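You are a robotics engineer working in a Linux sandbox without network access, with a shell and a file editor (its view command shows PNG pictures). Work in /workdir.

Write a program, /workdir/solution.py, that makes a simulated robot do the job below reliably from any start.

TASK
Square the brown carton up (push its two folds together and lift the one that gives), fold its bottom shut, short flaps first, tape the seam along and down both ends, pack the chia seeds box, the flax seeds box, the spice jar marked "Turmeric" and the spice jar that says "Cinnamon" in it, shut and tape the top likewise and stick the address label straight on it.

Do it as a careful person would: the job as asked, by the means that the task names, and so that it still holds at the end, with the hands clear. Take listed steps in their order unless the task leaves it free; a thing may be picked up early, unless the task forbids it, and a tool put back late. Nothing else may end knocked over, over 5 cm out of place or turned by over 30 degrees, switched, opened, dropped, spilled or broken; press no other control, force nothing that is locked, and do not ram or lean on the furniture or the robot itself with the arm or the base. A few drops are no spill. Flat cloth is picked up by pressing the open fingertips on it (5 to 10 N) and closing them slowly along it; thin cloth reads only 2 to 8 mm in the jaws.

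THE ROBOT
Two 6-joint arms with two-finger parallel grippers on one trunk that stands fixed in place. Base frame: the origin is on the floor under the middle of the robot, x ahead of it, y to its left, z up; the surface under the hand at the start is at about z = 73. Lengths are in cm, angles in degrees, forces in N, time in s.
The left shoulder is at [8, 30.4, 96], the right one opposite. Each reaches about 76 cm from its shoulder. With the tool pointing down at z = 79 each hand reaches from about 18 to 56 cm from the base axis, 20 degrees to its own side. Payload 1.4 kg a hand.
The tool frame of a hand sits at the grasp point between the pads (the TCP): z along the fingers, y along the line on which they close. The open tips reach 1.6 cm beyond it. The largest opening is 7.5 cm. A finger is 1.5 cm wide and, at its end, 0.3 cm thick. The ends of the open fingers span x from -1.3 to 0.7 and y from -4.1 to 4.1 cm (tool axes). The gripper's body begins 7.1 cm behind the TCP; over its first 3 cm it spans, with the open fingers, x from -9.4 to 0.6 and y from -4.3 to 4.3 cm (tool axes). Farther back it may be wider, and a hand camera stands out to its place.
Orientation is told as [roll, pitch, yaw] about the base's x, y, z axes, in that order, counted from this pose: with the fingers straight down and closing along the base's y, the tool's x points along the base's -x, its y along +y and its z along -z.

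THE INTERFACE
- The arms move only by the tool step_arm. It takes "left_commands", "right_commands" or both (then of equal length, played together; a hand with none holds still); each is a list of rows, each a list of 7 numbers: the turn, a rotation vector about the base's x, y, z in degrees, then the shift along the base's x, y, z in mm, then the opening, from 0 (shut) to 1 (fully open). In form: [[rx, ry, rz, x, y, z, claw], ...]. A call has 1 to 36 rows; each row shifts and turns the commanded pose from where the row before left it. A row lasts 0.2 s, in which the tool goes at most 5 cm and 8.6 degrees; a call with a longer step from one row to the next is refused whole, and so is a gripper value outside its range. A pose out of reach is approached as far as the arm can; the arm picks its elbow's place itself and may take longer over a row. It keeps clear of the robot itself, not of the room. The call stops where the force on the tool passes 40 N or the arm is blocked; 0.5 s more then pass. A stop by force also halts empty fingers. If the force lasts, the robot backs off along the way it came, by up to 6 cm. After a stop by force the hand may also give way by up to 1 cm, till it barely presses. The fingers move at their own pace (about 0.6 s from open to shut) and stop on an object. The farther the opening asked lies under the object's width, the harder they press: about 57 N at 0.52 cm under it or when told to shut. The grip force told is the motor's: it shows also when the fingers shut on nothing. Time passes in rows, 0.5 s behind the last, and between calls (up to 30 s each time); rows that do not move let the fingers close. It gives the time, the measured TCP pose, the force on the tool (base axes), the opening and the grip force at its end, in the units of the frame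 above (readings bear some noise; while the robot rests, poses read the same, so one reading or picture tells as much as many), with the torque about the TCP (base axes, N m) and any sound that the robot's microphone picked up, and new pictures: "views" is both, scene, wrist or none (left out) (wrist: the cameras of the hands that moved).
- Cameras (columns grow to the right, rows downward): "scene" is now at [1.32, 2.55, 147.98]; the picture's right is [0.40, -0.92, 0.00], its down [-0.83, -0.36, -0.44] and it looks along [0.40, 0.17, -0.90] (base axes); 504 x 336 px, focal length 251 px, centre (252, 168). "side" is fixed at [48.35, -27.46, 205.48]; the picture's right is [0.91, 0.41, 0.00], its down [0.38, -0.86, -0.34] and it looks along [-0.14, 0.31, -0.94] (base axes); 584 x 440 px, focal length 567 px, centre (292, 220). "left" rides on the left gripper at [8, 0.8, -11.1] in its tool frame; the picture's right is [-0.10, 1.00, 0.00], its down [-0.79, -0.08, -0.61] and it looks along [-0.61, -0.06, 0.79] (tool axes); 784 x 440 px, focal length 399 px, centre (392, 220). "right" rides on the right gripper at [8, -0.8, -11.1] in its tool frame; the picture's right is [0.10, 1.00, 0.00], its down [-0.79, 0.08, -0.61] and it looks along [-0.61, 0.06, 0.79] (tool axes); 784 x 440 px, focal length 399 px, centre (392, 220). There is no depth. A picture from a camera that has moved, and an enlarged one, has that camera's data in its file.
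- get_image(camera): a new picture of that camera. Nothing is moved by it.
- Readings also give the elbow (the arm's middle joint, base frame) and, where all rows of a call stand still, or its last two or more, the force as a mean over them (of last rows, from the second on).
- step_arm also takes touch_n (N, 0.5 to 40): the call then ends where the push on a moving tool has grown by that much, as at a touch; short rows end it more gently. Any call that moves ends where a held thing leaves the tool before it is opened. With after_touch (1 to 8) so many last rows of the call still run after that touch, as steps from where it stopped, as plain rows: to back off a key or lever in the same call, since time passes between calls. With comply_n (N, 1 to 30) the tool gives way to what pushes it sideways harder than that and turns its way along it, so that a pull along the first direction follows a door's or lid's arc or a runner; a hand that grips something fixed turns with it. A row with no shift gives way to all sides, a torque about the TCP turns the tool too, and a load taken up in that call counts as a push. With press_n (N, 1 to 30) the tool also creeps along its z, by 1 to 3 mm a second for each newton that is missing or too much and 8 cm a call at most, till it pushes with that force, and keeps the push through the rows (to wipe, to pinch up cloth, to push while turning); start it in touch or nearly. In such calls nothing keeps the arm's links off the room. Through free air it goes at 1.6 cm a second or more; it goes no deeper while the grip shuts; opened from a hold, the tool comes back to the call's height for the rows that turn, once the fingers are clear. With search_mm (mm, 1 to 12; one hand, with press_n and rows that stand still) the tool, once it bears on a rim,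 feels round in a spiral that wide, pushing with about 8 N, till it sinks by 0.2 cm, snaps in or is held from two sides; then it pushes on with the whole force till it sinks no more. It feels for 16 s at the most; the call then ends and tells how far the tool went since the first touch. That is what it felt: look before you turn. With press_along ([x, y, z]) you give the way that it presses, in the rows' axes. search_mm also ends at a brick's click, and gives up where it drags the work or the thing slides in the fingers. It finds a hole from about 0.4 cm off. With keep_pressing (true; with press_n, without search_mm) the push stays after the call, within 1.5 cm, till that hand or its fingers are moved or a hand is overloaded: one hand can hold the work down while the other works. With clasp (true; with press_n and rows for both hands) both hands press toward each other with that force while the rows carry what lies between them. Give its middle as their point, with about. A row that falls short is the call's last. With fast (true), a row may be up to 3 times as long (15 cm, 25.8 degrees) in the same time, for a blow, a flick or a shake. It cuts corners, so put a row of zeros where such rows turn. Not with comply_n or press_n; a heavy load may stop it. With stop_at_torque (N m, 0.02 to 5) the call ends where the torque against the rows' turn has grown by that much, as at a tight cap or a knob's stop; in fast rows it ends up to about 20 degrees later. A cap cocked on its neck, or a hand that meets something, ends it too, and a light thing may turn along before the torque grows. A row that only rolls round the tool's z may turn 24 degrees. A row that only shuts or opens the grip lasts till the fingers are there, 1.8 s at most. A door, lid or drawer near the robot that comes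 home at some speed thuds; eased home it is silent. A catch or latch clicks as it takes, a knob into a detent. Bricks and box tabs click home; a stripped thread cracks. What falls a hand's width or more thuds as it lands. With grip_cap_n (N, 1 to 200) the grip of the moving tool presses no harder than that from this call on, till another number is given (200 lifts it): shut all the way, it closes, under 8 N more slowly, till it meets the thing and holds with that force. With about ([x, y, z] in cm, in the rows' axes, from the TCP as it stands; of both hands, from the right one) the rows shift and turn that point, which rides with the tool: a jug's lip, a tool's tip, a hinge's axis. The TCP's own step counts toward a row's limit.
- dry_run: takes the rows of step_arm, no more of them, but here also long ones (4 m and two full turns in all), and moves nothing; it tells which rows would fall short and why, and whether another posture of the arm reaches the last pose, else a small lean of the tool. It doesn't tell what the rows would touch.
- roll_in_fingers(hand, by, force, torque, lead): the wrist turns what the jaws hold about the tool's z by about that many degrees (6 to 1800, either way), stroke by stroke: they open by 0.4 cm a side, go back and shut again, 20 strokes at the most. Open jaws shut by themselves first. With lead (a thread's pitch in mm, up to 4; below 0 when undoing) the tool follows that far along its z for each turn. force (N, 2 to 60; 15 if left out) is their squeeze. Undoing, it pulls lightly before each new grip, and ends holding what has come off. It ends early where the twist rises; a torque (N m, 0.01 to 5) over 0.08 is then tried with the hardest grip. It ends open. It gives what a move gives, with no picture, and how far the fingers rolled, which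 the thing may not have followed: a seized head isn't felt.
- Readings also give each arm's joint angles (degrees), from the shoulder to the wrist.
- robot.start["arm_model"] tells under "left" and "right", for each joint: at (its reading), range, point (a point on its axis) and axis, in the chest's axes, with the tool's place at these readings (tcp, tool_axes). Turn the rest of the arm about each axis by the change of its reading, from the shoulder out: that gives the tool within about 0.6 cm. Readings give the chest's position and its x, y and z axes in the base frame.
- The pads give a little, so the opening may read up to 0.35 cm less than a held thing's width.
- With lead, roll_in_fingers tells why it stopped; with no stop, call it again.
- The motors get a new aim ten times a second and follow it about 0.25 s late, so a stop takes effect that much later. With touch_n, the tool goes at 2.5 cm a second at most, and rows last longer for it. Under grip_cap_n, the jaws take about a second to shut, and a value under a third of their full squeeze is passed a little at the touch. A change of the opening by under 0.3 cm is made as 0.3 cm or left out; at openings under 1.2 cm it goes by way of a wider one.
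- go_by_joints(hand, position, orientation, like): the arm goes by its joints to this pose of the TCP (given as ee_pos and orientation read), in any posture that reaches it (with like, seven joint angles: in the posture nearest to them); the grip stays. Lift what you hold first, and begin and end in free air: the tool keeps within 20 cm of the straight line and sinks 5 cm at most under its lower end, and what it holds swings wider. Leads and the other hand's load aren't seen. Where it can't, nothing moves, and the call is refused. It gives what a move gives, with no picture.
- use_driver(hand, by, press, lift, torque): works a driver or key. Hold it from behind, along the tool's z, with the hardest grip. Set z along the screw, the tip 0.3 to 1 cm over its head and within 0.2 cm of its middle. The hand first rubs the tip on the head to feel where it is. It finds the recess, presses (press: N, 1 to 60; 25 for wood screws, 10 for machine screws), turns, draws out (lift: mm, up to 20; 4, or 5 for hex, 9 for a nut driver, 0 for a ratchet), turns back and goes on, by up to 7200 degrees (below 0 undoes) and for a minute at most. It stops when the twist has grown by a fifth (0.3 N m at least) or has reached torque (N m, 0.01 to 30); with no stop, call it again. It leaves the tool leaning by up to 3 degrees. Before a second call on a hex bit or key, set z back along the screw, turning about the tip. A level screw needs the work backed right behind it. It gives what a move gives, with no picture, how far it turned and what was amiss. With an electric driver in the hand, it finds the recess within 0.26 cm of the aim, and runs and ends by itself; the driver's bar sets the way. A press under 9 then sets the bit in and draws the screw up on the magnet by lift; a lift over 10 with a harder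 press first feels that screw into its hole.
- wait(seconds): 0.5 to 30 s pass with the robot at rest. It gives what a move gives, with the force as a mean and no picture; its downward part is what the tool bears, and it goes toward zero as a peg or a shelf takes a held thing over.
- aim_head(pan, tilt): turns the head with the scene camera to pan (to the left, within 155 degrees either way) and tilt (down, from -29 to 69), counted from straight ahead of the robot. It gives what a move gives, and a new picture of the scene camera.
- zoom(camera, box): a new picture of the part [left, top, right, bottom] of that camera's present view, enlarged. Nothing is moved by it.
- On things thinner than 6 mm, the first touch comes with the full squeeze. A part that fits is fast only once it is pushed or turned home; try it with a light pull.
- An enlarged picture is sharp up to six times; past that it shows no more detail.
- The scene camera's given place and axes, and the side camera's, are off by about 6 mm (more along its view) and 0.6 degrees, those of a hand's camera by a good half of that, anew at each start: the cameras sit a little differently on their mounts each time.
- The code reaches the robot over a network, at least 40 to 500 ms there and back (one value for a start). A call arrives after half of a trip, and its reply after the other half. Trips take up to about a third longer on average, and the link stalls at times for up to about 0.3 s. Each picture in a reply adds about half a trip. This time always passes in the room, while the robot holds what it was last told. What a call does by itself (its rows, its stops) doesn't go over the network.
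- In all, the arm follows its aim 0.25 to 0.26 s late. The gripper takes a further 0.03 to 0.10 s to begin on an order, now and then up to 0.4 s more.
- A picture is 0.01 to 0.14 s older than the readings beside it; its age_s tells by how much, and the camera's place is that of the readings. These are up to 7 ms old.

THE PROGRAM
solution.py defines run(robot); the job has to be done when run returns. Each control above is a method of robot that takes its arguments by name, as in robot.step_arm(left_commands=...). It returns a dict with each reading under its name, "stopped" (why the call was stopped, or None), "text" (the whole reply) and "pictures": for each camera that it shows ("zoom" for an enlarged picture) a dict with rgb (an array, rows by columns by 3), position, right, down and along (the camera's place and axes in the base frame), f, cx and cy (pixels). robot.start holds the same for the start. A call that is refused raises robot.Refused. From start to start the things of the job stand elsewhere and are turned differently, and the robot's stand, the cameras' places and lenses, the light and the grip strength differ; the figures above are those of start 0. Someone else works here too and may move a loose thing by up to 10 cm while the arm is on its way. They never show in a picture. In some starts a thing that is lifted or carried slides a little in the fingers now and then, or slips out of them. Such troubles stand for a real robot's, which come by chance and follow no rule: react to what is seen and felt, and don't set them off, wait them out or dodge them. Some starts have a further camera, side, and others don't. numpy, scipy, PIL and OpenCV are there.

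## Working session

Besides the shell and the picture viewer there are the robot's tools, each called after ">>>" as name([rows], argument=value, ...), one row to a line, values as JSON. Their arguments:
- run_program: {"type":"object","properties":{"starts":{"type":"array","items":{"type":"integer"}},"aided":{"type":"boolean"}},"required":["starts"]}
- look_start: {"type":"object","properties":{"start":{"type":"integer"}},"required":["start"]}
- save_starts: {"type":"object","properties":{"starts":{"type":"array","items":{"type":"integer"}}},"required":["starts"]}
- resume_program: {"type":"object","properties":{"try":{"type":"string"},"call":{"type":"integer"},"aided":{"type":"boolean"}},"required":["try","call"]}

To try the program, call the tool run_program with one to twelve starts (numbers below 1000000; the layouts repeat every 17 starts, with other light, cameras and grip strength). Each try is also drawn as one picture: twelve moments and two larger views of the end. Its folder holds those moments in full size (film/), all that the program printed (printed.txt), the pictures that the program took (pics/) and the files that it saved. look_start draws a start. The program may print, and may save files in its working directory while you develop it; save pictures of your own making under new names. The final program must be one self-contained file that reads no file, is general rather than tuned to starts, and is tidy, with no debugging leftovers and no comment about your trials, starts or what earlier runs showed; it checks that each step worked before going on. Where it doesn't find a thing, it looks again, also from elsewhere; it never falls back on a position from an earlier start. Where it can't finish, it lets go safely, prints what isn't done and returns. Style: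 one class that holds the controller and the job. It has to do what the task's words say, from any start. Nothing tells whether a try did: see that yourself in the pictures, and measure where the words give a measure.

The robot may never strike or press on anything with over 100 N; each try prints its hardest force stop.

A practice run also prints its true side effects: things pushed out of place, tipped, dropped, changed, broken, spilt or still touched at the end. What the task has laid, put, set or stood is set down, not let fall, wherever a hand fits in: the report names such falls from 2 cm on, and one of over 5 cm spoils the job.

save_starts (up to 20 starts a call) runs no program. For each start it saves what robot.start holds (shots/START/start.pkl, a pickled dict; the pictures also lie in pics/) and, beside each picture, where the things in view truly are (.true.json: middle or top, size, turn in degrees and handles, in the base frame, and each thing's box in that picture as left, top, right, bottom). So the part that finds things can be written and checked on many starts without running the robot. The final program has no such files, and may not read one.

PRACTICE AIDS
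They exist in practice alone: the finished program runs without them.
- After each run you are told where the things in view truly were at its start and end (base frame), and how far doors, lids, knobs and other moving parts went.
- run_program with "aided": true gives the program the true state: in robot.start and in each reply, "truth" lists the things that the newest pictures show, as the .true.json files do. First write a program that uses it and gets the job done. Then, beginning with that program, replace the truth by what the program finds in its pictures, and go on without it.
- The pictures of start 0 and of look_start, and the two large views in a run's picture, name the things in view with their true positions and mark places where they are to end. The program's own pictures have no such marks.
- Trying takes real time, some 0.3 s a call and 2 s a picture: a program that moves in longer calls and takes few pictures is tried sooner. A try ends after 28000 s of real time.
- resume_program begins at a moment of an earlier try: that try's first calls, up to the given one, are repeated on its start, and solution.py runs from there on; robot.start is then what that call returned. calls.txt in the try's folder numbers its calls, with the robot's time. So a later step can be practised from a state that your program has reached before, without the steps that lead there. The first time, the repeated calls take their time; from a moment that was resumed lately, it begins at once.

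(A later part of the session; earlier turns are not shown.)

View /workdir/runs/160_start317/film.png

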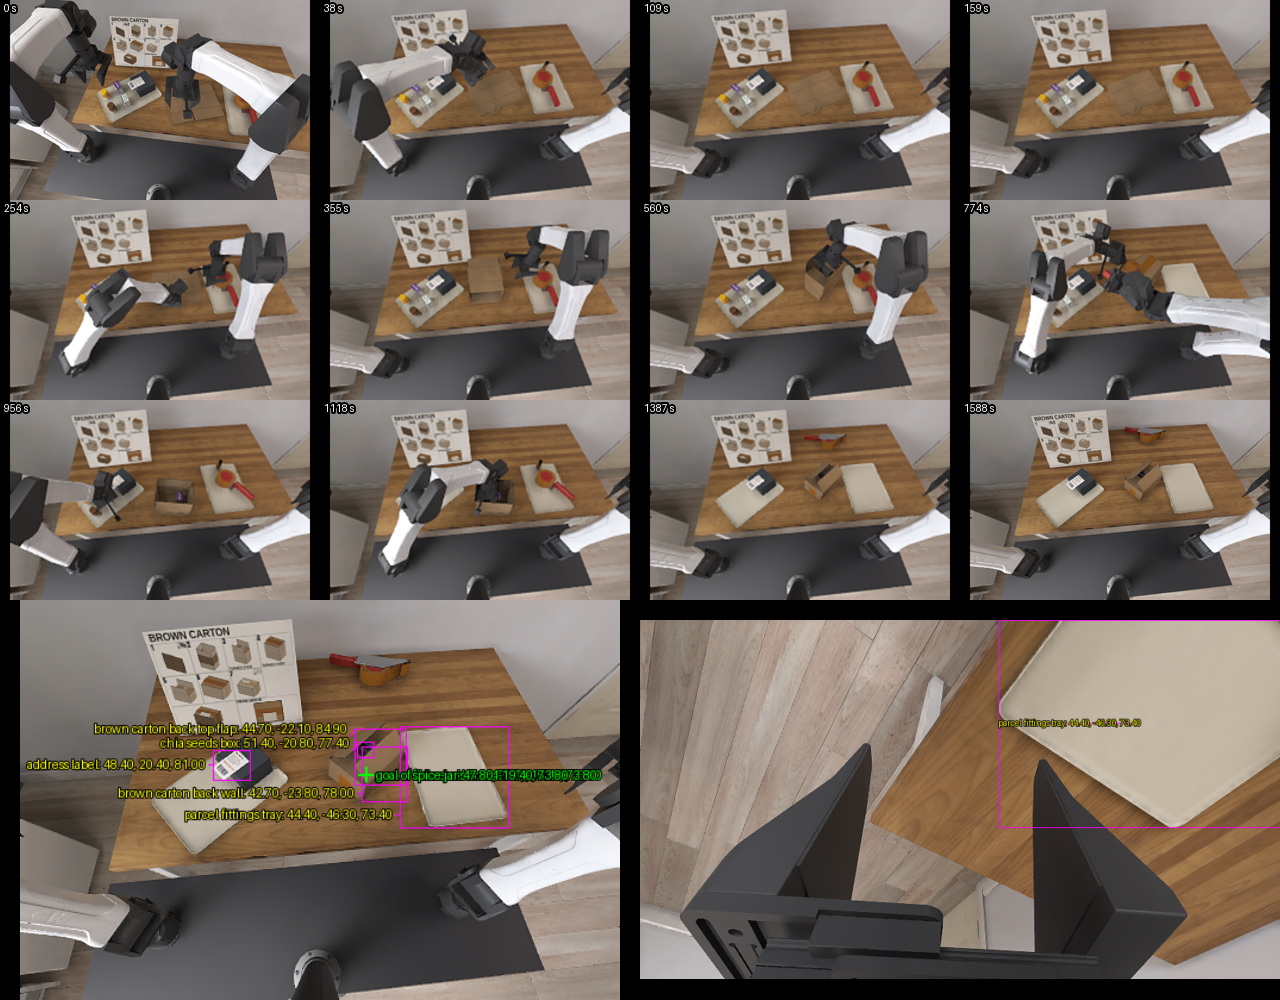

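View /workdir/runs/160_start314/film.png

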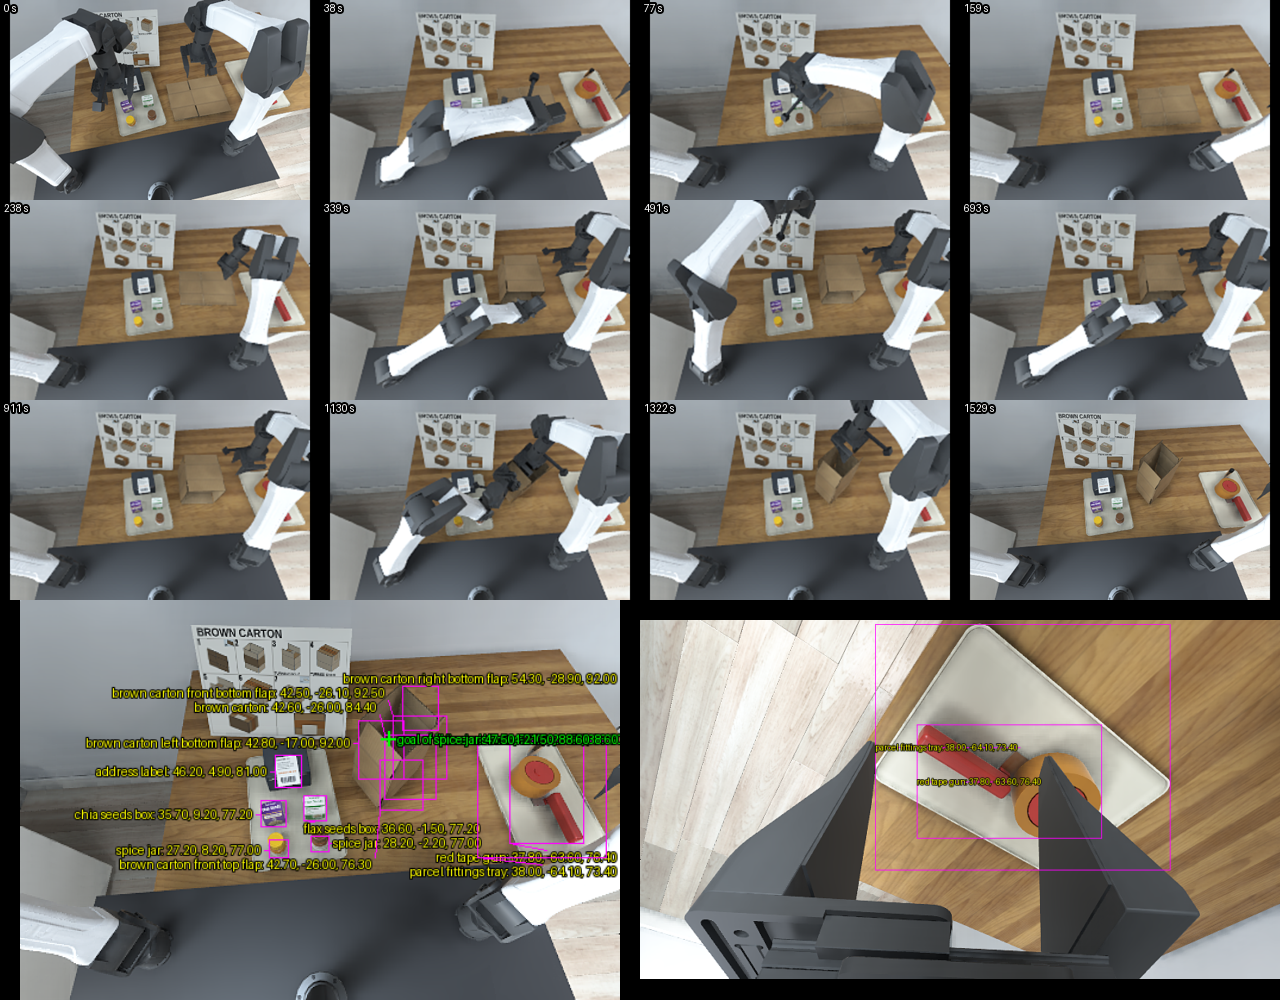

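```bash
cd /workdir && sed -n 1985,2114p solution.py; grep -n "def square\|def open_carton\|def overbend\|def stand_" solution.py; sed -n '/^    def run(self/,$p' solution.py | head -90; cat runs/160_start314/printed.txt | head -3
```

```text
    def with_flaps(self, angles, *walls):
        """The carton's states with these upper flaps at each of the angles."""
        chosen = np.isin(range(4), walls)
        return [dict(self.carton, upper=np.where(chosen, angle, self.carton['upper'])) for angle in angles]

    def fold_short_flaps(self, limit):
        """Pushes both short flaps in at once, so that the pushes cancel, as far as the limit allows."""
        first = self.carton['upper'][[RIGHT, LEFT]].min()
        pushed = np.linspace(first, limit, 10)
        angles = np.r_[first - 25, first - 25, pushed, np.linspace(limit, .55 * limit, 4)[1:], .55 * limit]
        lifts = np.r_[5, np.zeros(len(angles) - 2), 7]
        panels = moving_panels(self.with_flaps(np.maximum(angles, first), RIGHT, LEFT))
        lean, slant, roll = grid([20, 28, 35, 45], [-.1, .15, .35], [0, 30, -30, 60, -60, 90, -90, 180])
        ways, pushes, other = {}, {}, ()
        for hand, wall in ('left', LEFT), ('right', RIGHT):
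            flaps = flap_frame(self.carton, wall, angles)
            inwards = wall_frames(self.carton)[wall][:3, 1]
            along = np.outer(sin(lean), inwards) - np.outer(cos(lean), Z) + np.outer(slant, self.carton['frame'][:3, 1])
            tips = apply(flaps, (0, -.7, 5.3)) + np.outer(lifts, Z)
            grips = tool(along, -inwards, np.zeros(3)) @ turn(Z, roll)
            ways[hand] = self.choose('fold the short flaps', hand, shift(tips) @ grips[:, None],
                                     self.obstacles(['carton']) + list(panels.values()),
                                     abs(lean - 35) / 40 + abs(slant - .15) + abs(sin(roll)) / 2, opening=0, tips=8, other=other)
            other = self.along(hand, ways[hand], 0)
            forces = 4.5 * np.minimum((pushed - first) / 20, 1)[:, None] * flaps[2:12, :3, 1]
            pushes[hand] = [pushing(frame, force) for frame, force in zip(ways[hand][2:], forces)]
        for hand, way in ways.items():
            self.travel(hand, way[0], 0, hold=0)
        self.confirm_carton()
        self.follow({hand: way[1:2] for hand, way in ways.items()}, step=1.5)
        self.follow(pushes, step=.8)
        self.call('wait', seconds=8)
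        self.follow({hand: way[12:] for hand, way in ways.items()}, step=1.5)
        self.carton, = self.with_flaps([.63 * limit], RIGHT, LEFT)

    def hold_short_flaps(self):
        """Presses both short flaps down with the open right fingers, on the near side of the seam. Returns the way out."""
        across, lean, side = grid([-1.6, -2.2, -2.8], [10, 16, 22, 28], [1, -1])
        grips = tool(np.outer(sin(lean), Y) - np.outer(cos(lean), Z), np.outer(side, Y), np.outer(across, Y))
        ways = carton_top(self.carton) @ shift(np.outer([9, 4, 2, -.6], Z)) @ grips[:, None]
        panels = carton_panels(self.with_flaps([120], RIGHT, LEFT)[0])
        way = self.choose('hold the short flaps', 'right', ways, self.obstacles(['carton']) + list(panels.values()),
                          abs(across + 2.8) + abs(lean - 22) / 20, opening=FULL_OPENING, tips=2, other=())
        self.park('left')
        self.travel('right', way[0], FULL_OPENING, hold=0)
        self.move('right', way[1], way[2], pushing(way[3], -7 * Z), step=.8, hold=2)
        self.carton, = self.with_flaps([92], RIGHT, LEFT)
        return way[2::-1]

    def turn_flap(self, hand, wall, ways, rating, cost, gap, torque):
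        """Pinches a flap and turns it about its crease, on which the hand presses; it is held a while to take the bend."""
        crease = flap_frame(self.carton, wall, 0)

        def turns(way):
            at = apply(np.linalg.inv(way[2]) @ crease, apply(np.linalg.inv(crease), way[2][:3, 3])[0] * X)
            return [pushing(frame, -down * Z, at, -share * torque * crease[:3, 0])
                    for frame, down, share in zip(way[2:], [6] * 6 + [3, 0], [0] + [1] * 5 + [.4, 0])]

        way = ways[self.best('fold a flap', rating, cost, lambda k: {hand: [*ways[k], *turns(ways[k])]})]
        self.take_flap(hand, way, gap)
        self.move(hand, *turns(way)[:6])
        self.call('wait', seconds=6)
        self.move(hand, *turns(way)[6:])
        self.leave_flap(hand, way)

    def tuck_short_flap(self, wall):
        """Bends a short flap in between the long ones, where it keeps the open tube from shearing."""
        states = self.with_flaps(np.r_[np.linspace(self.carton['upper'][wall], 52, 6), 42, 30], wall)
        ways, rating, along, depth, lean = self.flap_grips('right', wall, states, 3.2)
        self.turn_flap('right', wall, ways, rating, abs(along) / 20 + depth / 5 + abs(lean) / 200, 3.2, 24)
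        self.carton = states[-1]

    def spread_long_flap(self, wall):
        """Bends a long flap outwards a little; while it leans in, its ends bar the way of the short ones."""
        states = self.with_flaps(np.r_[np.linspace(self.carton['upper'][wall], -24, 6), -15, -6], wall)
        ways, rating, along, depth, _ = self.flap_grips('left', wall, states, 2.6)
        self.turn_flap('left', wall, ways, rating, abs(along) / 20 + depth / 5, 2.6, -30)
        self.carton = states[-1]

    def fold_long_flap(self, wall):
        """Takes a long flap by its left end and turns it down."""
        first = self.carton['upper'][wall]
        gap = 3.2 if first < 20 else 2.4
        states = [dict(state, upper=np.maximum(state['upper'], (-90, 105, -90, 105)))
                  for state in self.with_flaps(np.r_[np.linspace(first, 75, 6), 60, 45], wall)]
        ways, rating, along, depth, lean = self.flap_grips('left', wall, states, gap, brush=.3)
        rating = np.where((abs(along) > 5) & (along * lean < 0), rating, -1)
        if self.carton['upper'][(wall + 2) % 4] < 20:
            cost = depth / 8 - abs(along) / 2 - abs(lean) / 15  # keeps the gripper's body beyond the other flap's end
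        else:
            cost = depth / 4 + abs(abs(along) - 7) / 10 + abs(abs(lean) - 62) / 60
        self.turn_flap('left', wall, ways, rating, cost, gap, 35)
        self.carton, = self.with_flaps([42], wall)

    def shut_short_flaps(self):
        """Folds both short flaps until they stay bent in far enough for the long ones to go over them."""
        for _ in range(8):
            if self.carton['upper'][[RIGHT, LEFT]].min() > 48:
                return
            if abs(wrap(yaw_of(self.carton['frame']) + 87, 180)) > 22:
                self.place_carton(*self.free_place(*FOLDING_PLACE))
            self.face_carton(-90)
            upright = [wall for wall in (RIGHT, LEFT) if self.carton['upper'][wall] < 16]
            leaning = [wall for wall in (NEAR, FAR) if self.carton['upper'][wall] > (1.5 if self.whim else 3.7)]
            if upright and leaning:
                self.spread_long_flap(leaning[0])
            elif upright and self.carton['lower'].min() < 80:
                self.tuck_short_flap(upright[0])
            else:
                self.fold_short_flaps(102)
            self.check_carton(flaps=(4, 12, 4, 12))
        raise Trouble('the short flaps do not stay in')

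    def shut_long_flaps(self):
        """Turns the carton for taping and folds the long flaps over the short ones."""
        for attempt in range(7):
            self.place_carton(*self.free_place(*TAPING_PLACE))
            near, right, far, left = self.carton['upper']
            if min(near, far) > 28 and near + far > 68:
                return
            if max(near, far) < 20 and (attempt or min(right, left) < 72):
                way_out = self.hold_short_flaps()
                self.fold_long_flap(FAR)
                self.move('right', *way_out)
            else:
                self.fold_long_flap(NEAR if near < far else FAR)
            self.check_carton(flaps=(5, 6, 5, 6))
        raise Trouble('the long flaps do not stay in')

1771:    def overbend(self):
1796:    def square_up(self):
1920:    def stand_up(self, x, y, yaw):
2478:    def stand_goods_up(self, name):
Setback: an arm was stopped: out of reach.
Setback: an arm was stopped: stopped in row 7 (left hand): the held thing left the tool; the commanded pose is now the measured one.
Setback: found no way to fold a flap.
```

```bash
cd /workdir && sed -n 1690,1860p solution.py; tail -75 solution.py
```

```text
        states = [moved(self.carton, t * distance * e, t * twist) for t in (0, 0, 0, .25, .5, .75, 1, 1, 1)]
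        walls = np.array([wall_frames(state)[LEFT] for state in states])
        gaps = shift(-np.outer([3, 1.8, .5, .5, .5, .5, .5, 1.8, 3], e) + np.outer([6, 0, 0, 0, 0, 0, 0, 0, 6], Z))
        below, lean, swing, side = grid([3.5, 2, .5, -1], np.arange(10, 111, 10), [-15, 0, 15, 30], [1, -1])
        grips = tool(np.outer(cos(lean), X) + np.outer(sin(lean), Y), np.outer(side, Y), np.zeros(3))
        grips = shift(np.outer(below, X) - BOARD * Y) @ turn(Y, swing) @ grips
        around = self.obstacles(['carton']) + list(moving_panels(states).values())
        way = self.choose('push the carton aside', 'left', gaps @ walls @ grips[:, None], around,
                          abs(swing) / 50 + abs(below - 2) / 8, opening=FULL_OPENING, tips=3)
        self.travel('left', way[0], FULL_OPENING, hold=0)
        self.confirm_carton()
        self.move('left', *way[1:], step=1)
        self.carton = states[-1]

    def tow_carton(self):
        """Pulls the open tube by its lowest flap. It trails the fingertips, so a pull to the side also turns it."""
        x, y, yaw = carton_place(self.carton)
        aside = np.clip(np.clip(wrap(yaw + 90), -8, 8), -22 - y, -5 - y)
        offsets = np.outer([0, 0, .25, .5, .75, 1, 1], (1.3 * (49 - x), aside, 0))
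        spots = apply(self.carton['frame'], (0, -WIDTH / 2, HEIGHT / 2 + FLAP - 1.3)) + offsets
        spots[[0, -1]] += 2.5 * (Z - X)
        panels = moving_panels([moved(self.carton, offset) for offset in offsets])
        around = self.obstacles(['carton', 'table']) + [panel for (_, wall), panel in panels.items() if wall != NEAR]
        ways, cost = self.pin_poses(spots, [40, 36, 32, 27])
        self.slide_carton({'left': self.choose('tow the carton', 'left', ways, around, cost, opening=0)}, 3.5)
        self.carton = moved(self.carton, .65 * offsets[-1], -aside)

    def fold_tip(self, carton, angle):
        """Where fingertips touch the lying carton's right wall, just under its upper fold, at a skew."""
        below = np.interp(angle, (36, 110), (.25, 1.5))
        return apply(carton['frame'], (LENGTH / 2 + .8 + WIDTH * cos(angle), WIDTH * (sin(angle) - .5) - BOARD - below, 0))

    def pin_poses(self, tips, leans):
        """Rows of poses in which the left fingertips come down on the lying carton's lowest flap from the robot's side."""
        e, up, near = self.carton['frame'][:3, :3].T
        slant, lean = grid([-.2, -.05, .1, .25, .4], leans)
        along = np.outer(slant, e) - np.outer(sin(lean), near) - np.outer(cos(lean), up)
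        return tool(along[:, None], -e, np.array(tips)), abs(slant - .25) + abs(lean - leans[0]) / 15

    def fold_poses(self, tips):
        """Rows of poses in which the open right fingers push the lying carton's fold."""
        e, up, _ = self.carton['frame'][:3, :3].T
        slant = np.array([-.3, -.15, .05, .2, .35])
        return tool((np.outer(slant, e) - up)[:, None], -e, np.array(tips)), 2 * abs(slant - .05)

    def step_off(self, hand, edge, offsets, drop):
        """Sets fingertips down on the flat carton, and then ever farther out till they come down lower. Returns that pose."""
        levels = []
        for frame in shift(offsets) @ edge:
            self.move(hand, shift(2.1 * Z) @ frame, frame, step=.5)
            levels.append(self.fingertip(hand)[2])
            if levels[-1] < levels[0] - drop:
                return frame
            self.move(hand, shift(2.1 * Z) @ frame, step=1, hold=0)
        raise Trouble('did not feel the edge of the flat carton')

    def start_opening(self):
        """Pins the narrow strip of the lower layer that stands out, pushes the right fold towards the left one and lifts it."""
        e, up, near = self.carton['frame'][:3, :3].T
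        strip = apply(self.carton['frame'], (0, -WIDTH / 2 - BOARD, HEIGHT / 2 + FLAP))
        angles = (2, 6, 10, 15, 20, 28, 35, 42)
        tips = [self.fold_tip(self.carton, angle) for angle in angles]
        behind = tips[0] + .7 * e - .1 * up
        around = self.obstacles(['carton', 'table', 'trays'])
        ways, cost = self.pin_poses([strip + 4 * up, strip], [18])
        above, pin = self.choose('hold the flat carton', 'left', ways, around, cost, opening=0, other=())
        ways, cost = self.fold_poses([behind + 5 * up, behind, *tips, self.fold_tip(self.carton, 20) + 2 * e])
        way = self.choose('push the fold', 'right', ways, around, cost, opening=FULL_OPENING, other=self.along('left', pin, 0))
        self.travel('right', way[0], FULL_OPENING, hold=0)
        self.travel('left', above, 0, hold=0)
        self.confirm_carton()
        landed = self.step_off('left', shift(-.3 * up) @ pin, np.outer(np.r_[-1.2, np.arange(-.45, 2.2, .14)], near), .25)
        pin = shift(.5 * up) @ landed
        self.move('left', shift(-.3 * up) @ landed)
        self.move('left', pushing(pin, -12 * up - near), hold=2)
        self.step_off('right', shift(-.2 * up) @ way[1], np.outer([-2.2, 0, .5, 1, 1.5, 2], e), .4)
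        self.move('right', *(pushing(frame, -6 * e) for frame in way[2:-1]), step=.5, hold=8)
        self.move('right', pushing(way[-3], -3 * e), way[-1], shift(5 * up) @ way[-1], step=1)
        self.move('left', pin, shift(2 * near + 2 * up) @ pin, step=1)
        self.carton['skew'] = 18

    def overbend(self):
        """Pushes the half open carton as far past square as the goods allow, since its creases spring back."""
        carton = self.carton
        e, up, near = carton['frame'][:3, :3].T
        last = next((skew for skew in range(OVERBEND, 95, -3) if self.bending_room(carton_place(carton), skew) > .7), 95)
        angles = np.linspace(carton['skew'], last, 12)
        spot = apply(carton['frame'], (1, -WIDTH / 2, HEIGHT / 2 + FLAP - .9))
        around = self.obstacles(['carton', 'table', 'trays'])
        ways, cost = self.pin_poses([spot + 3.5 * near + 2.5 * up, spot + up, spot], [40, 36, 32])
        before, above, pin = self.choose('hold the carton down', 'left', ways, around, cost, opening=0, other=())
        tips = [self.fold_tip(carton, angle) for angle in (*angles, *np.linspace(last, .76 * last - 32, 5)[1:])]
        ways, cost = self.fold_poses([tips[0] + 2.5 * e + 4 * up, tips[0] + 2.5 * e, *tips, tips[-1] + 1.5 * (e + up)])
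        way = self.choose('push the fold', 'right', ways, around, cost, opening=FULL_OPENING, other=self.along('left', pin, 0))
        self.travel('left', before, 0, hold=0)
        self.travel('right', way[0], FULL_OPENING, hold=0)
        self.confirm_carton()
        self.follow({'left': [above, pin, pushing(pin, -12 * up)], 'right': [way[1]] * 3}, step=1)
        pushes = [(cos(angle) * up * (angle > 90) - sin(angle) * e) * np.interp(angle, (100, OVERBEND), (3, 5.5))
                  for angle in angles]
        self.move('right', *(pushing(frame, push) for frame, push in zip(way[2:-5], pushes)), step=1)
        self.call('wait', seconds=12)
        self.move('right', *way[-5:], step=1.5)
        self.move('left', pin, before, step=1)
        self.carton = dict(carton, skew=max(carton['skew'], .76 * last - 14))

    def square_up(self):
        """Opens the flat carton to a square tube that lies on its front wall."""
        for _ in range(9):
            if self.carton['skew'] > SQUARE_ENOUGH - 16 * self.whim:
                return
            self.align_carton()
            if self.carton['skew'] < 9:
                self.start_opening()
            else:
                self.overbend()
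            self.check_carton(skew=8)
        if self.carton['skew'] < 78:
            raise Trouble('could not square the carton up')

    # ------------------------------------------------------------ moving the carton between two fingertips

    def carry_carton(self, frames, axle):
        """Tilts the carton through poses with a fingertip on each end wall; axle is their middle in the carton's frame.

        The hands turn along for most of the way; for the rest the carton swings about the fingertips.
        """
        frames = np.concatenate([frames[:1], frames[:1], frames, frames[-1:], frames[-1:]])
        gaps = np.r_[3.5, 2.2, np.full(len(frames) - 4, .25), 2.2, 3.5]
        lifts = np.r_[4, np.zeros(len(frames) - 2), 4]
        panels = moving_panels([dict(self.carton, frame=frame) for frame in frames])
        obstacles = self.obstacles(['carton']) + list(panels.values())
        yaws = np.unwrap(yaw_of(frames), period=360)
        tilts = np.degrees(np.arccos(frames[:, 2, 2].clip(0, 1)))
        lean, swing, roll, lag, turned = grid([30, 42, 54, 66], [15, 35, 55, 75], np.arange(0, 360, 30), [0, .4],
                                              [90, 75, 60, 45])
        ways, other = {}, ()
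        for hand, side in SIDE.items():
            points = axle - np.outer(side * (LENGTH / 2 + BOARD + gaps), X)
            tips = (frames[:, :3, :3] @ points[..., None])[..., 0] + frames[:, :3, 3] + np.outer(lifts, Z)
            grips = tool(np.outer(side * sin(lean), X) - np.outer(cos(lean), Z), -Y, np.zeros(3)) @ turn(Z, roll)
            headings = (turn(Z, yaws - np.outer(lag, yaws - yaws[-1]))
                        @ turn(X, swing[:, None] - np.minimum(tilts, turned[:, None])))
            cost = abs(lean - 45) / 50 + abs(swing - 45) / 150 + lag / 2 + np.interp(turned, (45, 60, 90), (.8, .2, 0))
            ways[hand] = self.choose('take hold of the carton', hand, shift(tips) @ headings @ grips[:, None],
                                     obstacles, cost, opening=0, tips=6, other=other)
            other = self.along(hand, ways[hand], 0)
        for hand, way in ways.items():
            self.travel(hand, way[0], 0, hold=0)
        self.confirm_carton()
        pushes = {hand: [pushing(place, 10 * SIDE[hand] * frame[:3, 0]) for place, frame in zip(way[2:-2], frames[2:-2])]
                  for hand, way in ways.items()}
        self.follow({hand: way[1:3] for hand, way in ways.items()}, step=.8)
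        self.follow({hand: way[:1] for hand, way in pushes.items()}, hold=2)
        self.follow(pushes, step=1, hold=2)
        self.follow({hand: way[-3:] for hand, way in ways.items()}, step=1)

    def tumble_carton(self, x, y):
        """Tips the standing carton a quarter turn away from the robot and sets it down at a place."""
        start = self.carton['frame']
        level = turn(Z, wrap(-90 - yaw_of(start))) @ start
        tilts, lifts = [0, 12, 24, 36, 48, 60, 70, 80, 90], [.8, 1, 1, 1, 1, .6, 0, -.3, -.3]
        middles = np.interp(tilts, (0, 60, 90), (min(start[0, 3], x), x - 2.5, x))
        frames = [shift(lift * Z) @ resting(self.carton, turn(Y, tilt) @ level, middle, y)
                  for tilt, lift, middle in zip(tilts, lifts, middles)]
        self.carry_carton(np.array([start, shift(.8 * Z) @ start, *frames]), -2.5 * Y)
        self.carton = tipped(dict(self.carton, frame=level), x, y)

    # ------------------------------------------------------------ holding the carton by a flap

    def flap_grips(self, hand, wall, states, gap, aside=0., brush=0.):
            self.grip(hand, jaws_for(self.sizes[name]))
            self.note_thing(name, self.things[name])
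            self.move(hand, shift(7 * Z) @ down)

    def free_hands(self):
        """Stops all pushing, sets down what the hands hold and parks them."""
        self.follow({hand: [self.hand_pose(hand)] for hand in SIDE}, step=3)
        if self.holding_flaps:
            self.release_long_flaps()
        for hand in SIDE:
            name = self.load[hand] and self.load[hand]['name']
            if name and name != 'label' and self.width(hand) < 1:
                self.load[hand] = None
                if name in PLACES:
                    self.dropped[name] = THINGS[name][2]
                    self.things[name][:2] = self.fingertip(hand)[:2]
        for hand in sorted(SIDE, key=lambda hand: bool(self.load[hand])):
            self.back_off(hand)
        for hand in sorted(SIDE, key=lambda hand: bool(self.load[hand])):
            if self.load[hand]:
                self.put_down(hand)
            self.park(hand)

    def recover(self):
        """Frees the hands and looks where everything is now."""
        self.free_hands()
        if self.solids['unknown']:
            return
        picture = self.overview()
        self.take_tone_of_wood(picture)
        gone = [*self.packed] + ['label'] * bool(self.label_plan)
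        self.find_things([name for name in THINGS if name not in gone], picture)
        self.search(self.find_gun, picture, self.solids['trays'][1][0][:3, 3])
        may_tip = self.carton['skew'] > 75 if lying(self.carton) else self.carton['upper'].min() > 80 and not self.packed
        self.find_carton(self.carton, *falls(self.carton) * bool(may_tip))

    def steps(self):
        def closing(end):
            return [(f'fold the short {end} flaps', self.shut_short_flaps), (f'fold the long {end} flaps', self.shut_long_flaps),
                    (f'tape the {end}', self.tape_shut)]

        return [('look the table over', self.survey), ('square the carton up', self.square_up),
                ('stand the carton bottom up', lambda: self.set_upright(FOLDING_PLACE)), *closing('bottom'),
                ('tip the carton over', self.lay_over), ('stand the carton upright', lambda: self.set_upright(PACKING_PLACE)),
                *((f'pack the {name}', lambda name=name: self.pack(name)) for name in PLACES), *closing('top'),
                ('stick the label on', self.stick_label), ('put the tape gun back', self.return_gun),
                ('take the hands away', self.park)]

    def insist(self, step):
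        """Tries a step a few times. Returns None once it has worked, else what went wrong."""
        for attempt in range(5):
            self.whim = .12 * attempt
            try:
                if attempt:
                    self.recover()
                step()
                return None
            except (Trouble, self.robot.Refused, ArithmeticError, LookupError, ValueError, cv2.error) as error:
                trouble = str(error)
                print(f'Setback: {trouble}.')
        return trouble

    def do_job(self):
        steps = self.steps()
        for index, (_, step) in enumerate(steps):
            trouble = self.insist(step)
            if trouble:
                self.insist(self.free_hands)
                print(f'Gave up: {trouble}. Not done:', ', '.join(name for name, _ in steps[index:]))
                return
        print('The carton is packed, taped and labelled.')


def run(robot):
    CartonPacker(robot).do_job()
```

```bash
cd /workdir && cat > /tmp/m.py <<'E'
import glob,os
from PIL import Image, ImageDraw
fs=sorted(glob.glob('runs/160_start314/pics/*_zoom.png'))
n=[int(os.path.basename(f)[:3]) for f in fs]
fs=[f for f,k in zip(fs,n) if k>60 and k-1 not in n][:42]
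im=Image.new('RGB',(7*270,6*190))
for i,f in enumerate(fs):
    p=Image.open(f).convert('RGB'); p.thumbnail((268,188)); ImageDraw.Draw(p).text((2,2),os.path.basename(f)[:3],fill='yellow'); im.paste(p,(i%7*270,i//7*190))
im.save('view/m314.png')
E
./py /tmp/m.py; sed -n '/    def travel(/,/^    def [a-su-z]/p' solution.py | head -70; sed -n '/    def check_carton(/,+32p' solution.py; sed -n 2133,2209p solution.py; grep -n "^SQUARE_ENOUGH\|^OVERBEND" solution.py
```

```text
    def travel(self, hand, goal, opening=None, without=(), **options):
        """Takes a hand to a pose round all that is in its way."""
        if opening is not None and abs(opening - self.opening[hand]) > .05:
            self.grip(hand, opening, hold=1)
        angles = self.solve(hand, goal)[0]
        way = self.plan(hand, self.aimed_angles(hand), angles, self.obstacles(without))
        frames = []
        for a, b in zip(way, way[1:]):
            fine = self.pose_at(hand, a + (b - a) * np.linspace(0, 1, 12)[:, None])
            count = max(np.linalg.norm(np.diff(fine[:, :3, 3], axis=0), axis=1).sum() / 3.4,
                        np.linalg.norm(between(fine[:-1], fine[1:]), axis=1).sum() / 6, abs(b - a).max() / 7)
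            if count > .01:
                speeds = np.r_[.5, np.ones(math.ceil(count) - 1), .5]
                frames += list(self.pose_at(hand, a + (b - a) * (np.cumsum(speeds) / speeds.sum())[:, None]))
        return self.move(hand, *frames, goal, step=4.5, **options)

    def park(self, *hands):
    def check_carton(self, *others, **spreads):
        """Measures the carton. If it is not as expected it is searched for, also in other states."""
        points = np.concatenate([corners(solid) for solid in carton_solids(self.carton)])
        self.clear_view(points)
        picture = self.for_carton(self.look(points + (points - points.mean(0)) * .25))
        quality, carton = self.fit_carton(picture, self.carton, **spreads)
        if quality > (1.25 if lying(carton) else 1.04):
            self.carton = carton
        else:
            self.find_carton(self.carton, *others)

    def confirm(self, name, solids, model):
        """Makes sure, with the hands already near, that a thing has not been moved. Returns the picture and the fit."""
        picture = self.look(np.concatenate([corners(solid) for solid in solids]))
        picture['balls'] = picture['balls'][0], picture['balls'][1] + .3
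        picture['solids'] = [solid for other in (*THINGS, 'tape gun') if other != name for solid in self.solids[other]]
        _, quality = fit_model([picture], lambda v: model(shift((*v, 0))), (0, 0), (.3, .3), (.18, .08))
        seen = edge_points(picture, model, np.eye(4), .08)[2]
        if seen > 60 and quality < .12 * seen / (seen + 10):
            raise Trouble(f'the {name} is no longer where it was')
        return picture, quality

    def confirm_carton(self):
        def model(change):
            return outline(carton_solids(dict(self.carton, frame=change @ self.carton['frame'])))

        solids = carton_solids(self.carton)
        picture, quality = self.confirm('carton', solids, model)
        share = overlap(self.for_carton(picture), solids)
        if max(share, quality) < .35 - self.whim / 2:
            raise Trouble('the carton is no longer where it was')

    # ------------------------------------------------------------ squaring the carton up
    def take_gun(self, camera_side):
        """Takes the gun by its handle and lifts it, with the hand's camera towards its nose (1) or away (-1)."""
        place = self.things['tape gun']
        (ways,), (rating,), grips = self.gun_ways([place], camera_side)
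        index = self.best('take the tape gun', rating)
        way = ways[index]
        self.travel('right', way[0], 5, hold=0)
        self.confirm('tape gun', self.solids['tape gun'], lambda change: gun_model(change @ standing(*place, GUN_LEVEL)))
        self.move('right', *way[1:], step=1, hold=2)
        self.grip('right', 0, hold=6, grip_cap_n=200)
        if not 1.6 < self.width('right') < 2.8:
            self.grip('right', 5)
            self.move('right', way[0])
            raise Trouble('did not get hold of the tape gun')
        grip = np.linalg.inv(standing(*place, GUN_LEVEL)) @ self.hand_pose('right')
        grip[1, 3] = grips[index][1, 3]
        self.load['right'] = gun_load(grip)
        self.solids['tape gun'] = []
        self.move('right', way[1], way[0], step=1.2)

    def measure_gun(self):
        """Corrects how the gun sits in the hand, from the head's view of it."""
        held, hand = self.load['right']['frame'], self.hand_pose('right')
        picture = self.look(np.concatenate([corners(solid) for solid in gun_solids(hand @ held)]))

        def changed(values):
            return shift(values[:3]) @ pose(spin(values[3:])) @ held

        guesses = [(0, 0, 0, 0, angle, 0) for angle in (0, -6, 6, -14, 14)]
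        values, quality = fit_best([picture], lambda v: gun_model(hand @ changed(v)), guesses, (.5, .3, .3, 1.2, 4, 1.2), keep=2)
        if quality < .1:
            raise Trouble('the tape gun is not in the hand as it should be')
        self.load['right'] = gun_load(np.linalg.inv(changed(values)))

    def lay_gun(self, place):
        """Lays the held gun down at a place (x, y, yaw)."""
        frame = standing(*place, GUN_LEVEL)
        down = frame @ np.linalg.inv(self.load['right']['frame'])
        self.travel('right', shift(6 * Z) @ down, hold=0)
        self.move('right', shift(1.5 * Z) @ down, shift(-.3 * Z) @ down, step=.7, hold=2)
        self.load['right'] = None
        self.move('right', down)
        self.grip('right', 5)
        self.things['tape gun'], self.solids['tape gun'] = np.array(place), gun_solids(frame)
        self.move('right', shift(8 * Z) @ down, hold=0)

    def handy_gun_place(self):
        """A place on the gun's tray at which the wrist can take it with its camera either way, also if it is a little off."""
        x, y = self.solids['trays'][1][0][:2, 3]
        places = np.column_stack(grid(x + np.array([-5, -2.5, 0, 2.5]), y + np.array([-2, 0]), np.arange(0, 70, 5)))
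        rating = np.min([self.gun_ways(places + error, side)[1].max(1) for side in (1, -1)
                         for error in ((1, -1, 3), (-1, 1, -3))], 0)
        return places[self.best('turn the tape gun', rating, np.linalg.norm((places - (x, y, 0)) * (.05, .05, .01), axis=1))]

    def fetch_gun(self):
        """Takes the gun for taping; as it first lies, it has to be turned on its tray for that."""
        self.look_for_gun()
        if self.gun_rest is None:
            self.gun_home, self.gun_rest = self.things['tape gun'], self.handy_gun_place()
        if self.gun_ways([self.things['tape gun']], 1)[1].max() < .3:
            self.take_gun(-1)
            self.lay_gun(self.gun_rest)
            self.look_for_gun()
        self.take_gun(1)

    def return_gun(self):
        """Puts the gun back as it lay."""
        for _ in range(3):
            self.look_for_gun()
            apart = self.things['tape gun'] - self.gun_home
            if np.linalg.norm(apart[:2]) < 2 and abs(wrap(apart[2])) < 12:
                return
            self.take_gun(-1)
            self.lay_gun(self.gun_home)
        raise Trouble('the tape gun does not lie as it did')

    # ------------------------------------------------------------ taping
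284:SQUARE_ENOUGH, OVERBEND = 86, 134
```

View /workdir/view/m314.png

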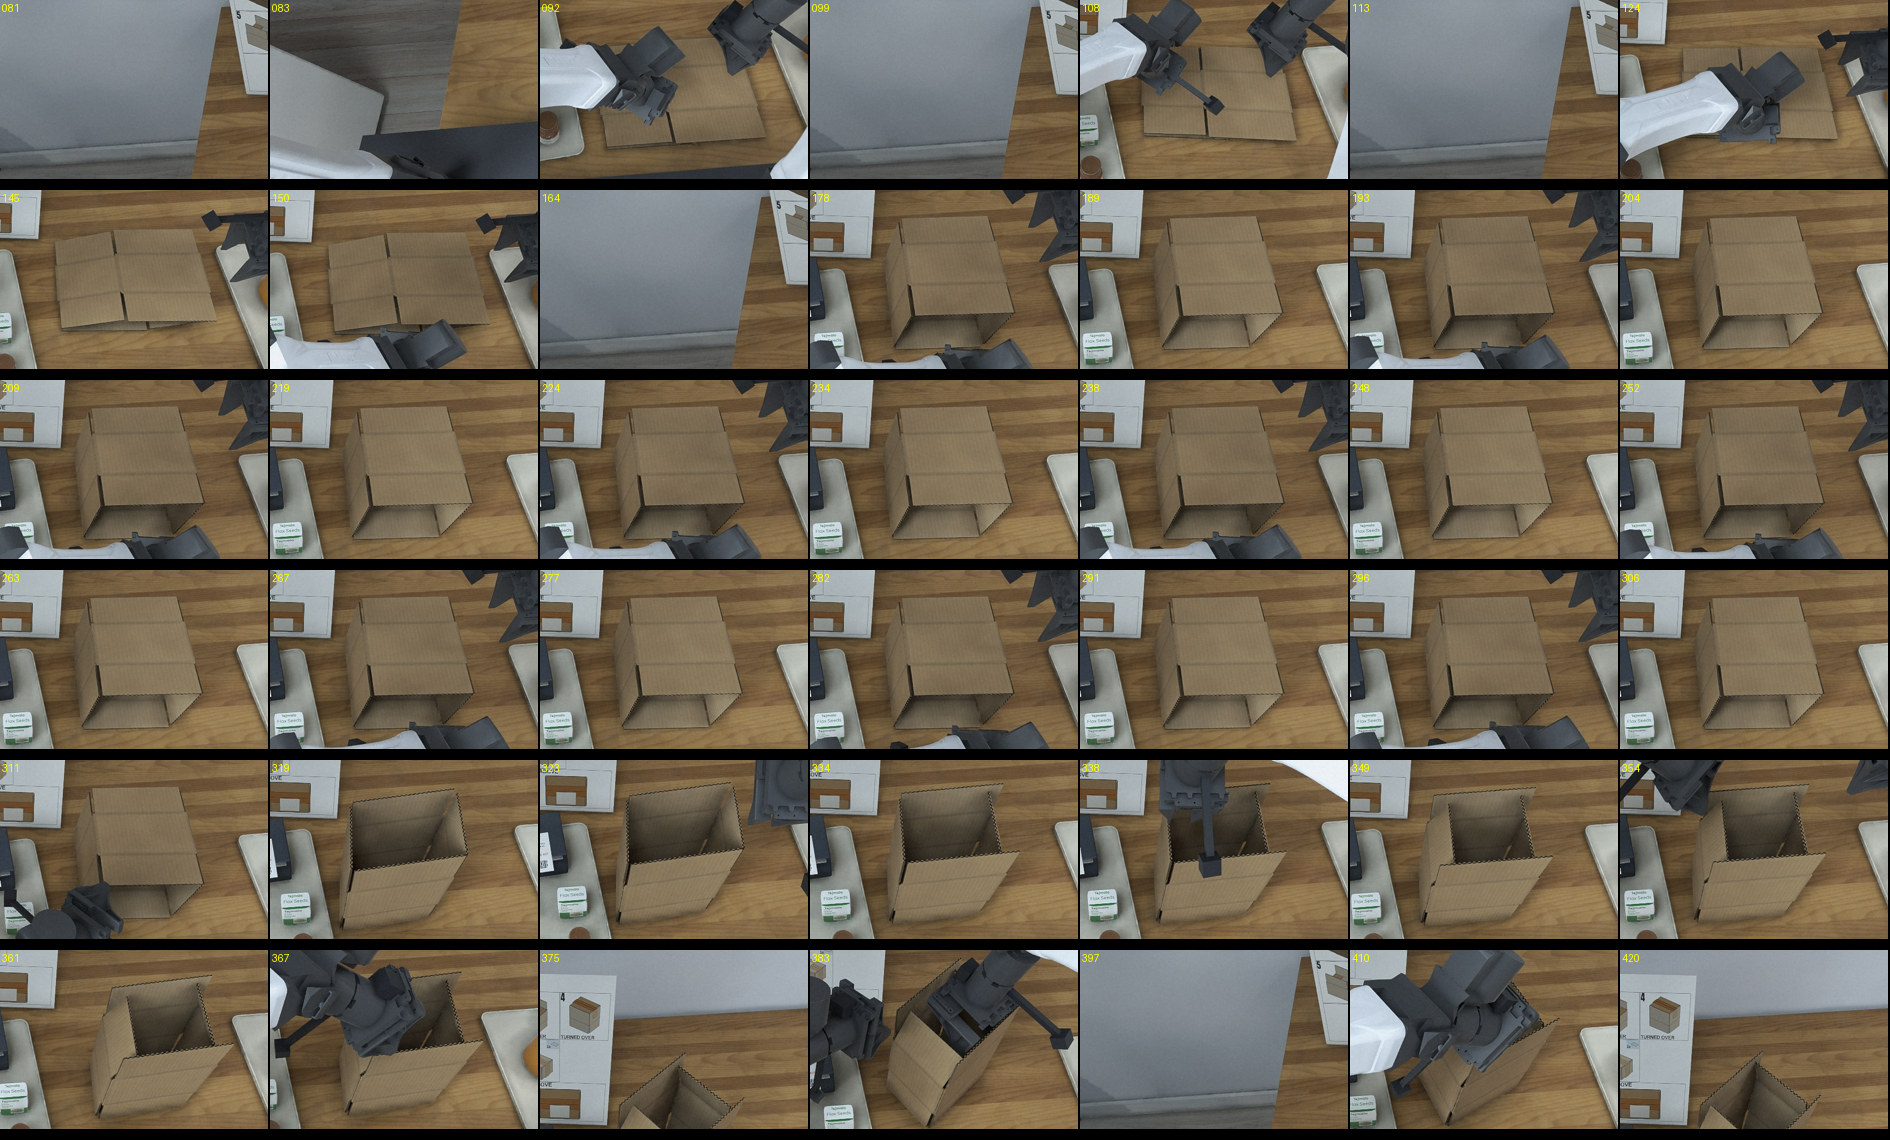

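```bash
cd /workdir && sed -n 285,385p runs/160_start314/calls.txt | awk '{printf "%s:%s:%s ", $1,int($2),substr($4,1,4)}'; echo; ls runs/160_start314/pics | grep png | awk -F_ '$1>305 && $1<430' | tr '\n' ' '; ls runs/160_start314; sed -n '/    def fit_carton(/,+62p' solution.py; sed -n '/    def follow(/,+52p' solution.py; cat > /tmp/m.py <<'E'
import glob,os
from PIL import Image, ImageDraw
fs=sorted(glob.glob('runs/160_start314/pics/*_zoom.png'))
fs=[f for f in fs if int(os.path.basename(f)[:3]) in (334,349,354,361,367,383)]
im=Image.new('RGB',(3*560,2*420))
for i,f in enumerate(fs):
    p=Image.open(f).convert('RGB'); p.thumbnail((558,418)); ImageDraw.Draw(p).text((2,2),os.path.basename(f)[:3],fill='yellow'); im.paste(p,(i%3*560,i//3*420))
im.save('view/m314b.png')
E
./py /tmp/m.py
```

```text
285:980:zoom 286:982:dry_ 287:983:step 288:988:step 289:988:zoom 290:990:step 291:993:step 292:997:step 293:1003:wait 294:1005:step 295:1006:step 296:1007:step 297:1009:step 298:1014:step 299:1014:zoom 300:1017:step 301:1023:step 302:1025:step 303:1031:step 304:1031:zoom 305:1033:step 306:1038:step 307:1046:wait 308:1049:step 309:1056:step 310:1062:step 311:1062:zoom 312:1064:dry_ 313:1065:step 314:1070:step 315:1074:step 316:1074:zoom 317:1077:step 318:1079:step 319:1083:step 320:1083:step 321:1085:step 322:1086:step 323:1094:step 324:1094:zoom 325:1094:zoom 326:1097:step 327:1101:step 328:1105:step 329:1106:dry_ 330:1107:step 331:1114:step 332:1114:zoom 333:1116:step 334:1119:step 335:1123:step 336:1130:wait 337:1132:step 338:1133:go_b 339:1134:go_b 340:1134:step 341:1137:step 342:1144:step 343:1149:step 344:1155:step 345:1155:zoom 346:1155:zoom 347:1155:zoom 348:1156:zoom 349:1156:zoom 350:1156:zoom 351:1161:zoom 352:1161:zoom 353:1161:zoom 354:1161:zoom 355:1173:dry_ 356:1174:step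 357:1182:step 358:1182:zoom 359:1185:step 360:1187:step 361:1189:step 362:1190:step 363:1191:step 364:1193:step 365:1198:step 366:1202:step 367:1202:zoom 368:1202:zoom 369:1204:dry_ 370:1205:step 371:1212:step 372:1212:zoom 373:1214:step 374:1217:step 375:1221:step 376:1228:wait 377:1230:step 378:1231:step 379:1232:step 380:1233:step 381:1241:step 382:1241:zoom 383:1241:zoom 384:1242:zoom 385:1242:zoom 
306_zoom.png 311_zoom.png 319_zoom.png 323_zoom.png 334_zoom.png 338_zoom.png 349_zoom.png 354_zoom.png 361_zoom.png 367_zoom.png 375_zoom.png 376_zoom.png 383_zoom.png 397_zoom.png 398_zoom.png 399_zoom.png 400_zoom.png 401_zoom.png 402_zoom.png 403_zoom.png 404_zoom.png 405_zoom.png 406_zoom.png 410_zoom.png 420_zoom.png 421_zoom.png 425_zoom.png calls.txt
film
film.png
pics
printed.txt
solution.py
    def fit_carton(picture, carton, reach=2., turned=4., skew=3., flaps=0.):
        """Corrects a state's pose, skew and upper flaps, which may be off by so much. Returns how well it fits, and it."""
        def changed(values):
            return dict(moved(carton, (*values[:2], 0), values[2]), skew=carton['skew'] + values[3],
                        upper=carton['upper'] + values[4:])

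        def model(values):
            return outline(carton_solids(changed(values)))

        steps = np.arange(-2 * reach, 2 * reach + .1, .6)
        offsets = np.column_stack(grid(steps, steps, [0]))
        guesses = []
        for yaw in np.linspace(-2, 2, 2 * int(turned / 2) + 1) * turned:
            scores = scan(picture, model, np.r_[0, 0, yaw, np.zeros(5)], offsets)
            guess = np.r_[offsets[scores.argmax(), :2], yaw, np.zeros(5)]
            guesses.append((scores.max() + overlap(picture, model(guess)[1]) / 2, guess))
        guesses = [guess for _, guess in sorted(guesses, key=lambda guess: -guess[0])[:3]] + [np.zeros(8)]
        spread = np.r_[.8, .8, 3, np.r_[skew, np.broadcast_to(flaps, 4)] * (not carton.get('taped'))] + .01
        values, _ = fit_best([picture], model, guesses, spread, keep=2)
        doubt = 0
        for wall in () if carton.get('taped') else (uppermost(carton),) if lying(carton) else (NEAR, FAR):
            angle = flute_angle(picture, changed(values), wall)
            if angle is not None and (angle < -12 or not lying(carton)):
                values[4 + wall], spread[4 + wall] = angle - carton['upper'][wall], .01
            elif not lying(carton) and changed(values)['upper'][wall] < 65:
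                doubt += .08
        values, quality = fit_model([picture], model, values, spread / 8, (.08,))
        return quality + carton_overlap(picture, changed(values)) - doubt, changed(values)

    def find_carton(self, *states):
        """Searches the table for the carton, which is in one of some states or in a variant of them."""
        self.park()
        picture = self.for_carton(self.look(corners(box(np.eye(4), (18, -46, TABLE), (72, 16, TABLE + 20)))))
        coarse, guesses = shrunk(picture, 3), []
        for state in itertools.chain(*map(variants, states)):
            state = moved(state, (WORK_SPOT - state['frame'][:3, 3]) * (1, 1, 0))
            state = moved(state, slide_over(coarse, carton_solids(state)))
            turns = [moved(state, yaw=yaw) for yaw in range(-90, 90, 10)]
            turns = [moved(turned, slide_over(coarse, carton_solids(turned))) for turned in turns]
            guesses += sorted(((carton_overlap(coarse, turned), turned) for turned in turns), key=lambda guess: -guess[0])[:2]
        guesses = [states[0]] + [guess for _, guess in sorted(guesses, key=lambda guess: -guess[0])[:8]]
        fits = [self.fit_carton(picture, guess, .6, 2.5, 7 * (guess['lower'].min() < 80),
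                                12 * (guess['upper'] < 85) * (not lying(guess))) for guess in guesses]
        quality, carton = max(fits, key=lambda fit: fit[0])
        if quality < .9 - max(self.whim - .12, 0):
            raise Trouble('lost sight of the carton')
        self.carton = carton

    def check_carton(self, *others, **spreads):
        """Measures the carton. If it is not as expected it is searched for, also in other states."""
        points = np.concatenate([corners(solid) for solid in carton_solids(self.carton)])
        self.clear_view(points)
        picture = self.for_carton(self.look(points + (points - points.mean(0)) * .25))
        quality, carton = self.fit_carton(picture, self.carton, **spreads)
        if quality > (1.25 if lying(carton) else 1.04):
            self.carton = carton
        else:
            self.find_carton(self.carton, *others)

    def confirm(self, name, solids, model):
        """Makes sure, with the hands already near, that a thing has not been moved. Returns the picture and the fit."""
        picture = self.look(np.concatenate([corners(solid) for solid in solids]))
        picture['balls'] = picture['balls'][0], picture['balls'][1] + .3
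    def follow(self, ways, step=2., hold=1, openings=None, **options):
        """Leads hands through waypoints, each a pose or (pose, wrench that the hand exerts about its TCP).

        The joints are soft, so a wrench is made by aiming each joint as far beyond its place as it will give.
        """
        traces = {hand: [self.aim[hand]] for hand in ways}
        for waypoints in zip(*ways.values()):
            legs, count = {}, 1
            for hand, waypoint in zip(ways, waypoints):
                first, pushed = traces[hand][-1]
                last, push = with_wrench(waypoint)
                turned, moved = between(first, last), last[:3, 3] - first[:3, 3]
                legs[hand] = first, pushed, turned, moved, push - pushed
                effort = np.linalg.norm((push - pushed) * (1, 1, 1, .05, .05, .05))
                count = max(count, math.ceil(np.linalg.norm(moved) / step + effort / 2.5 - 1e-6),
                            math.ceil(np.linalg.norm(turned) / min(7, 3 + 2 * step) + effort / 5 - 1e-6))
            for hand, (first, pushed, turned, moved, more) in legs.items():
                traces[hand] += [(pose(spin(turned * t) @ first[:3, :3], first[:3, 3] + moved * t), pushed + more * t)
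                                 for t in np.arange(1, count + 1) / count]
        self.opening.update(openings or {})
        targets = {hand: self.commands(hand, trace[1:] + trace[-1:] * hold) for hand, trace in traces.items()}
        reply = self.send(targets, options)
        self.aim.update({hand: trace[-1] for hand, trace in traces.items()})
        return reply

    def commands(self, hand, trace):
        """The poses to tell the controller so that the hand takes the poses and exerts the wrenches."""
        frames, wrenches = np.array([t[0] for t in trace]), np.array([t[1] for t in trace])
        angles, margin = self.solve(hand, frames)
        if margin.min() < -10:
            raise Trouble(f'the {hand} arm cannot reach that far')
        if self.load[hand]:
            lift = self.load[hand]['weight'] * Z
            wrenches[:, :3] += lift
            wrenches[:, 3:] += np.cross(frames[:, :3, :3] @ self.load[hand]['centre'], lift)
        angles = angles + joint_torques(hand, angles, wrenches) / STIFFNESS \
            - self.joint_error(hand, angles, self.errors[hand])
        return forward(hand, np.clip(angles, LOWER + (.5, .5, 16, .5, 2, .5), UPPER - (.5, .5, .5, .5, 2, .5)))[0]

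    def send(self, targets, options):
        """Turns the poses into rows and plays them."""
        moves = {hand: steps_between(np.array([self.told[hand], *frames])) for hand, frames in targets.items()}
        splits = np.max([np.maximum(np.linalg.norm(move[:, :3], axis=1) / 8.4, np.linalg.norm(move[:, 3:], axis=1) / 49)
                         for move in moves.values()], 0).astype(int) + 1
        rows = {hand: [[*row, min(1., self.opening[hand] / FULL_OPENING)]
                       for row in np.repeat(move / splits[:, None], splits, 0).round(5).tolist()]
                for hand, move in moves.items()}
        total = int(splits.sum())
        for part in np.array_split(np.arange(total), math.ceil(total / 36)):
            reply = self.call('step_arm', **{hand + '_commands': rows[hand][part[0]:part[-1] + 1] for hand in rows},
                              **options)
            if reply['stopped'] or 'out of reach' in reply['text']:
                for hand in SIDE if reply['stopped'] else rows:  # a stop resets the aim of both arms
```

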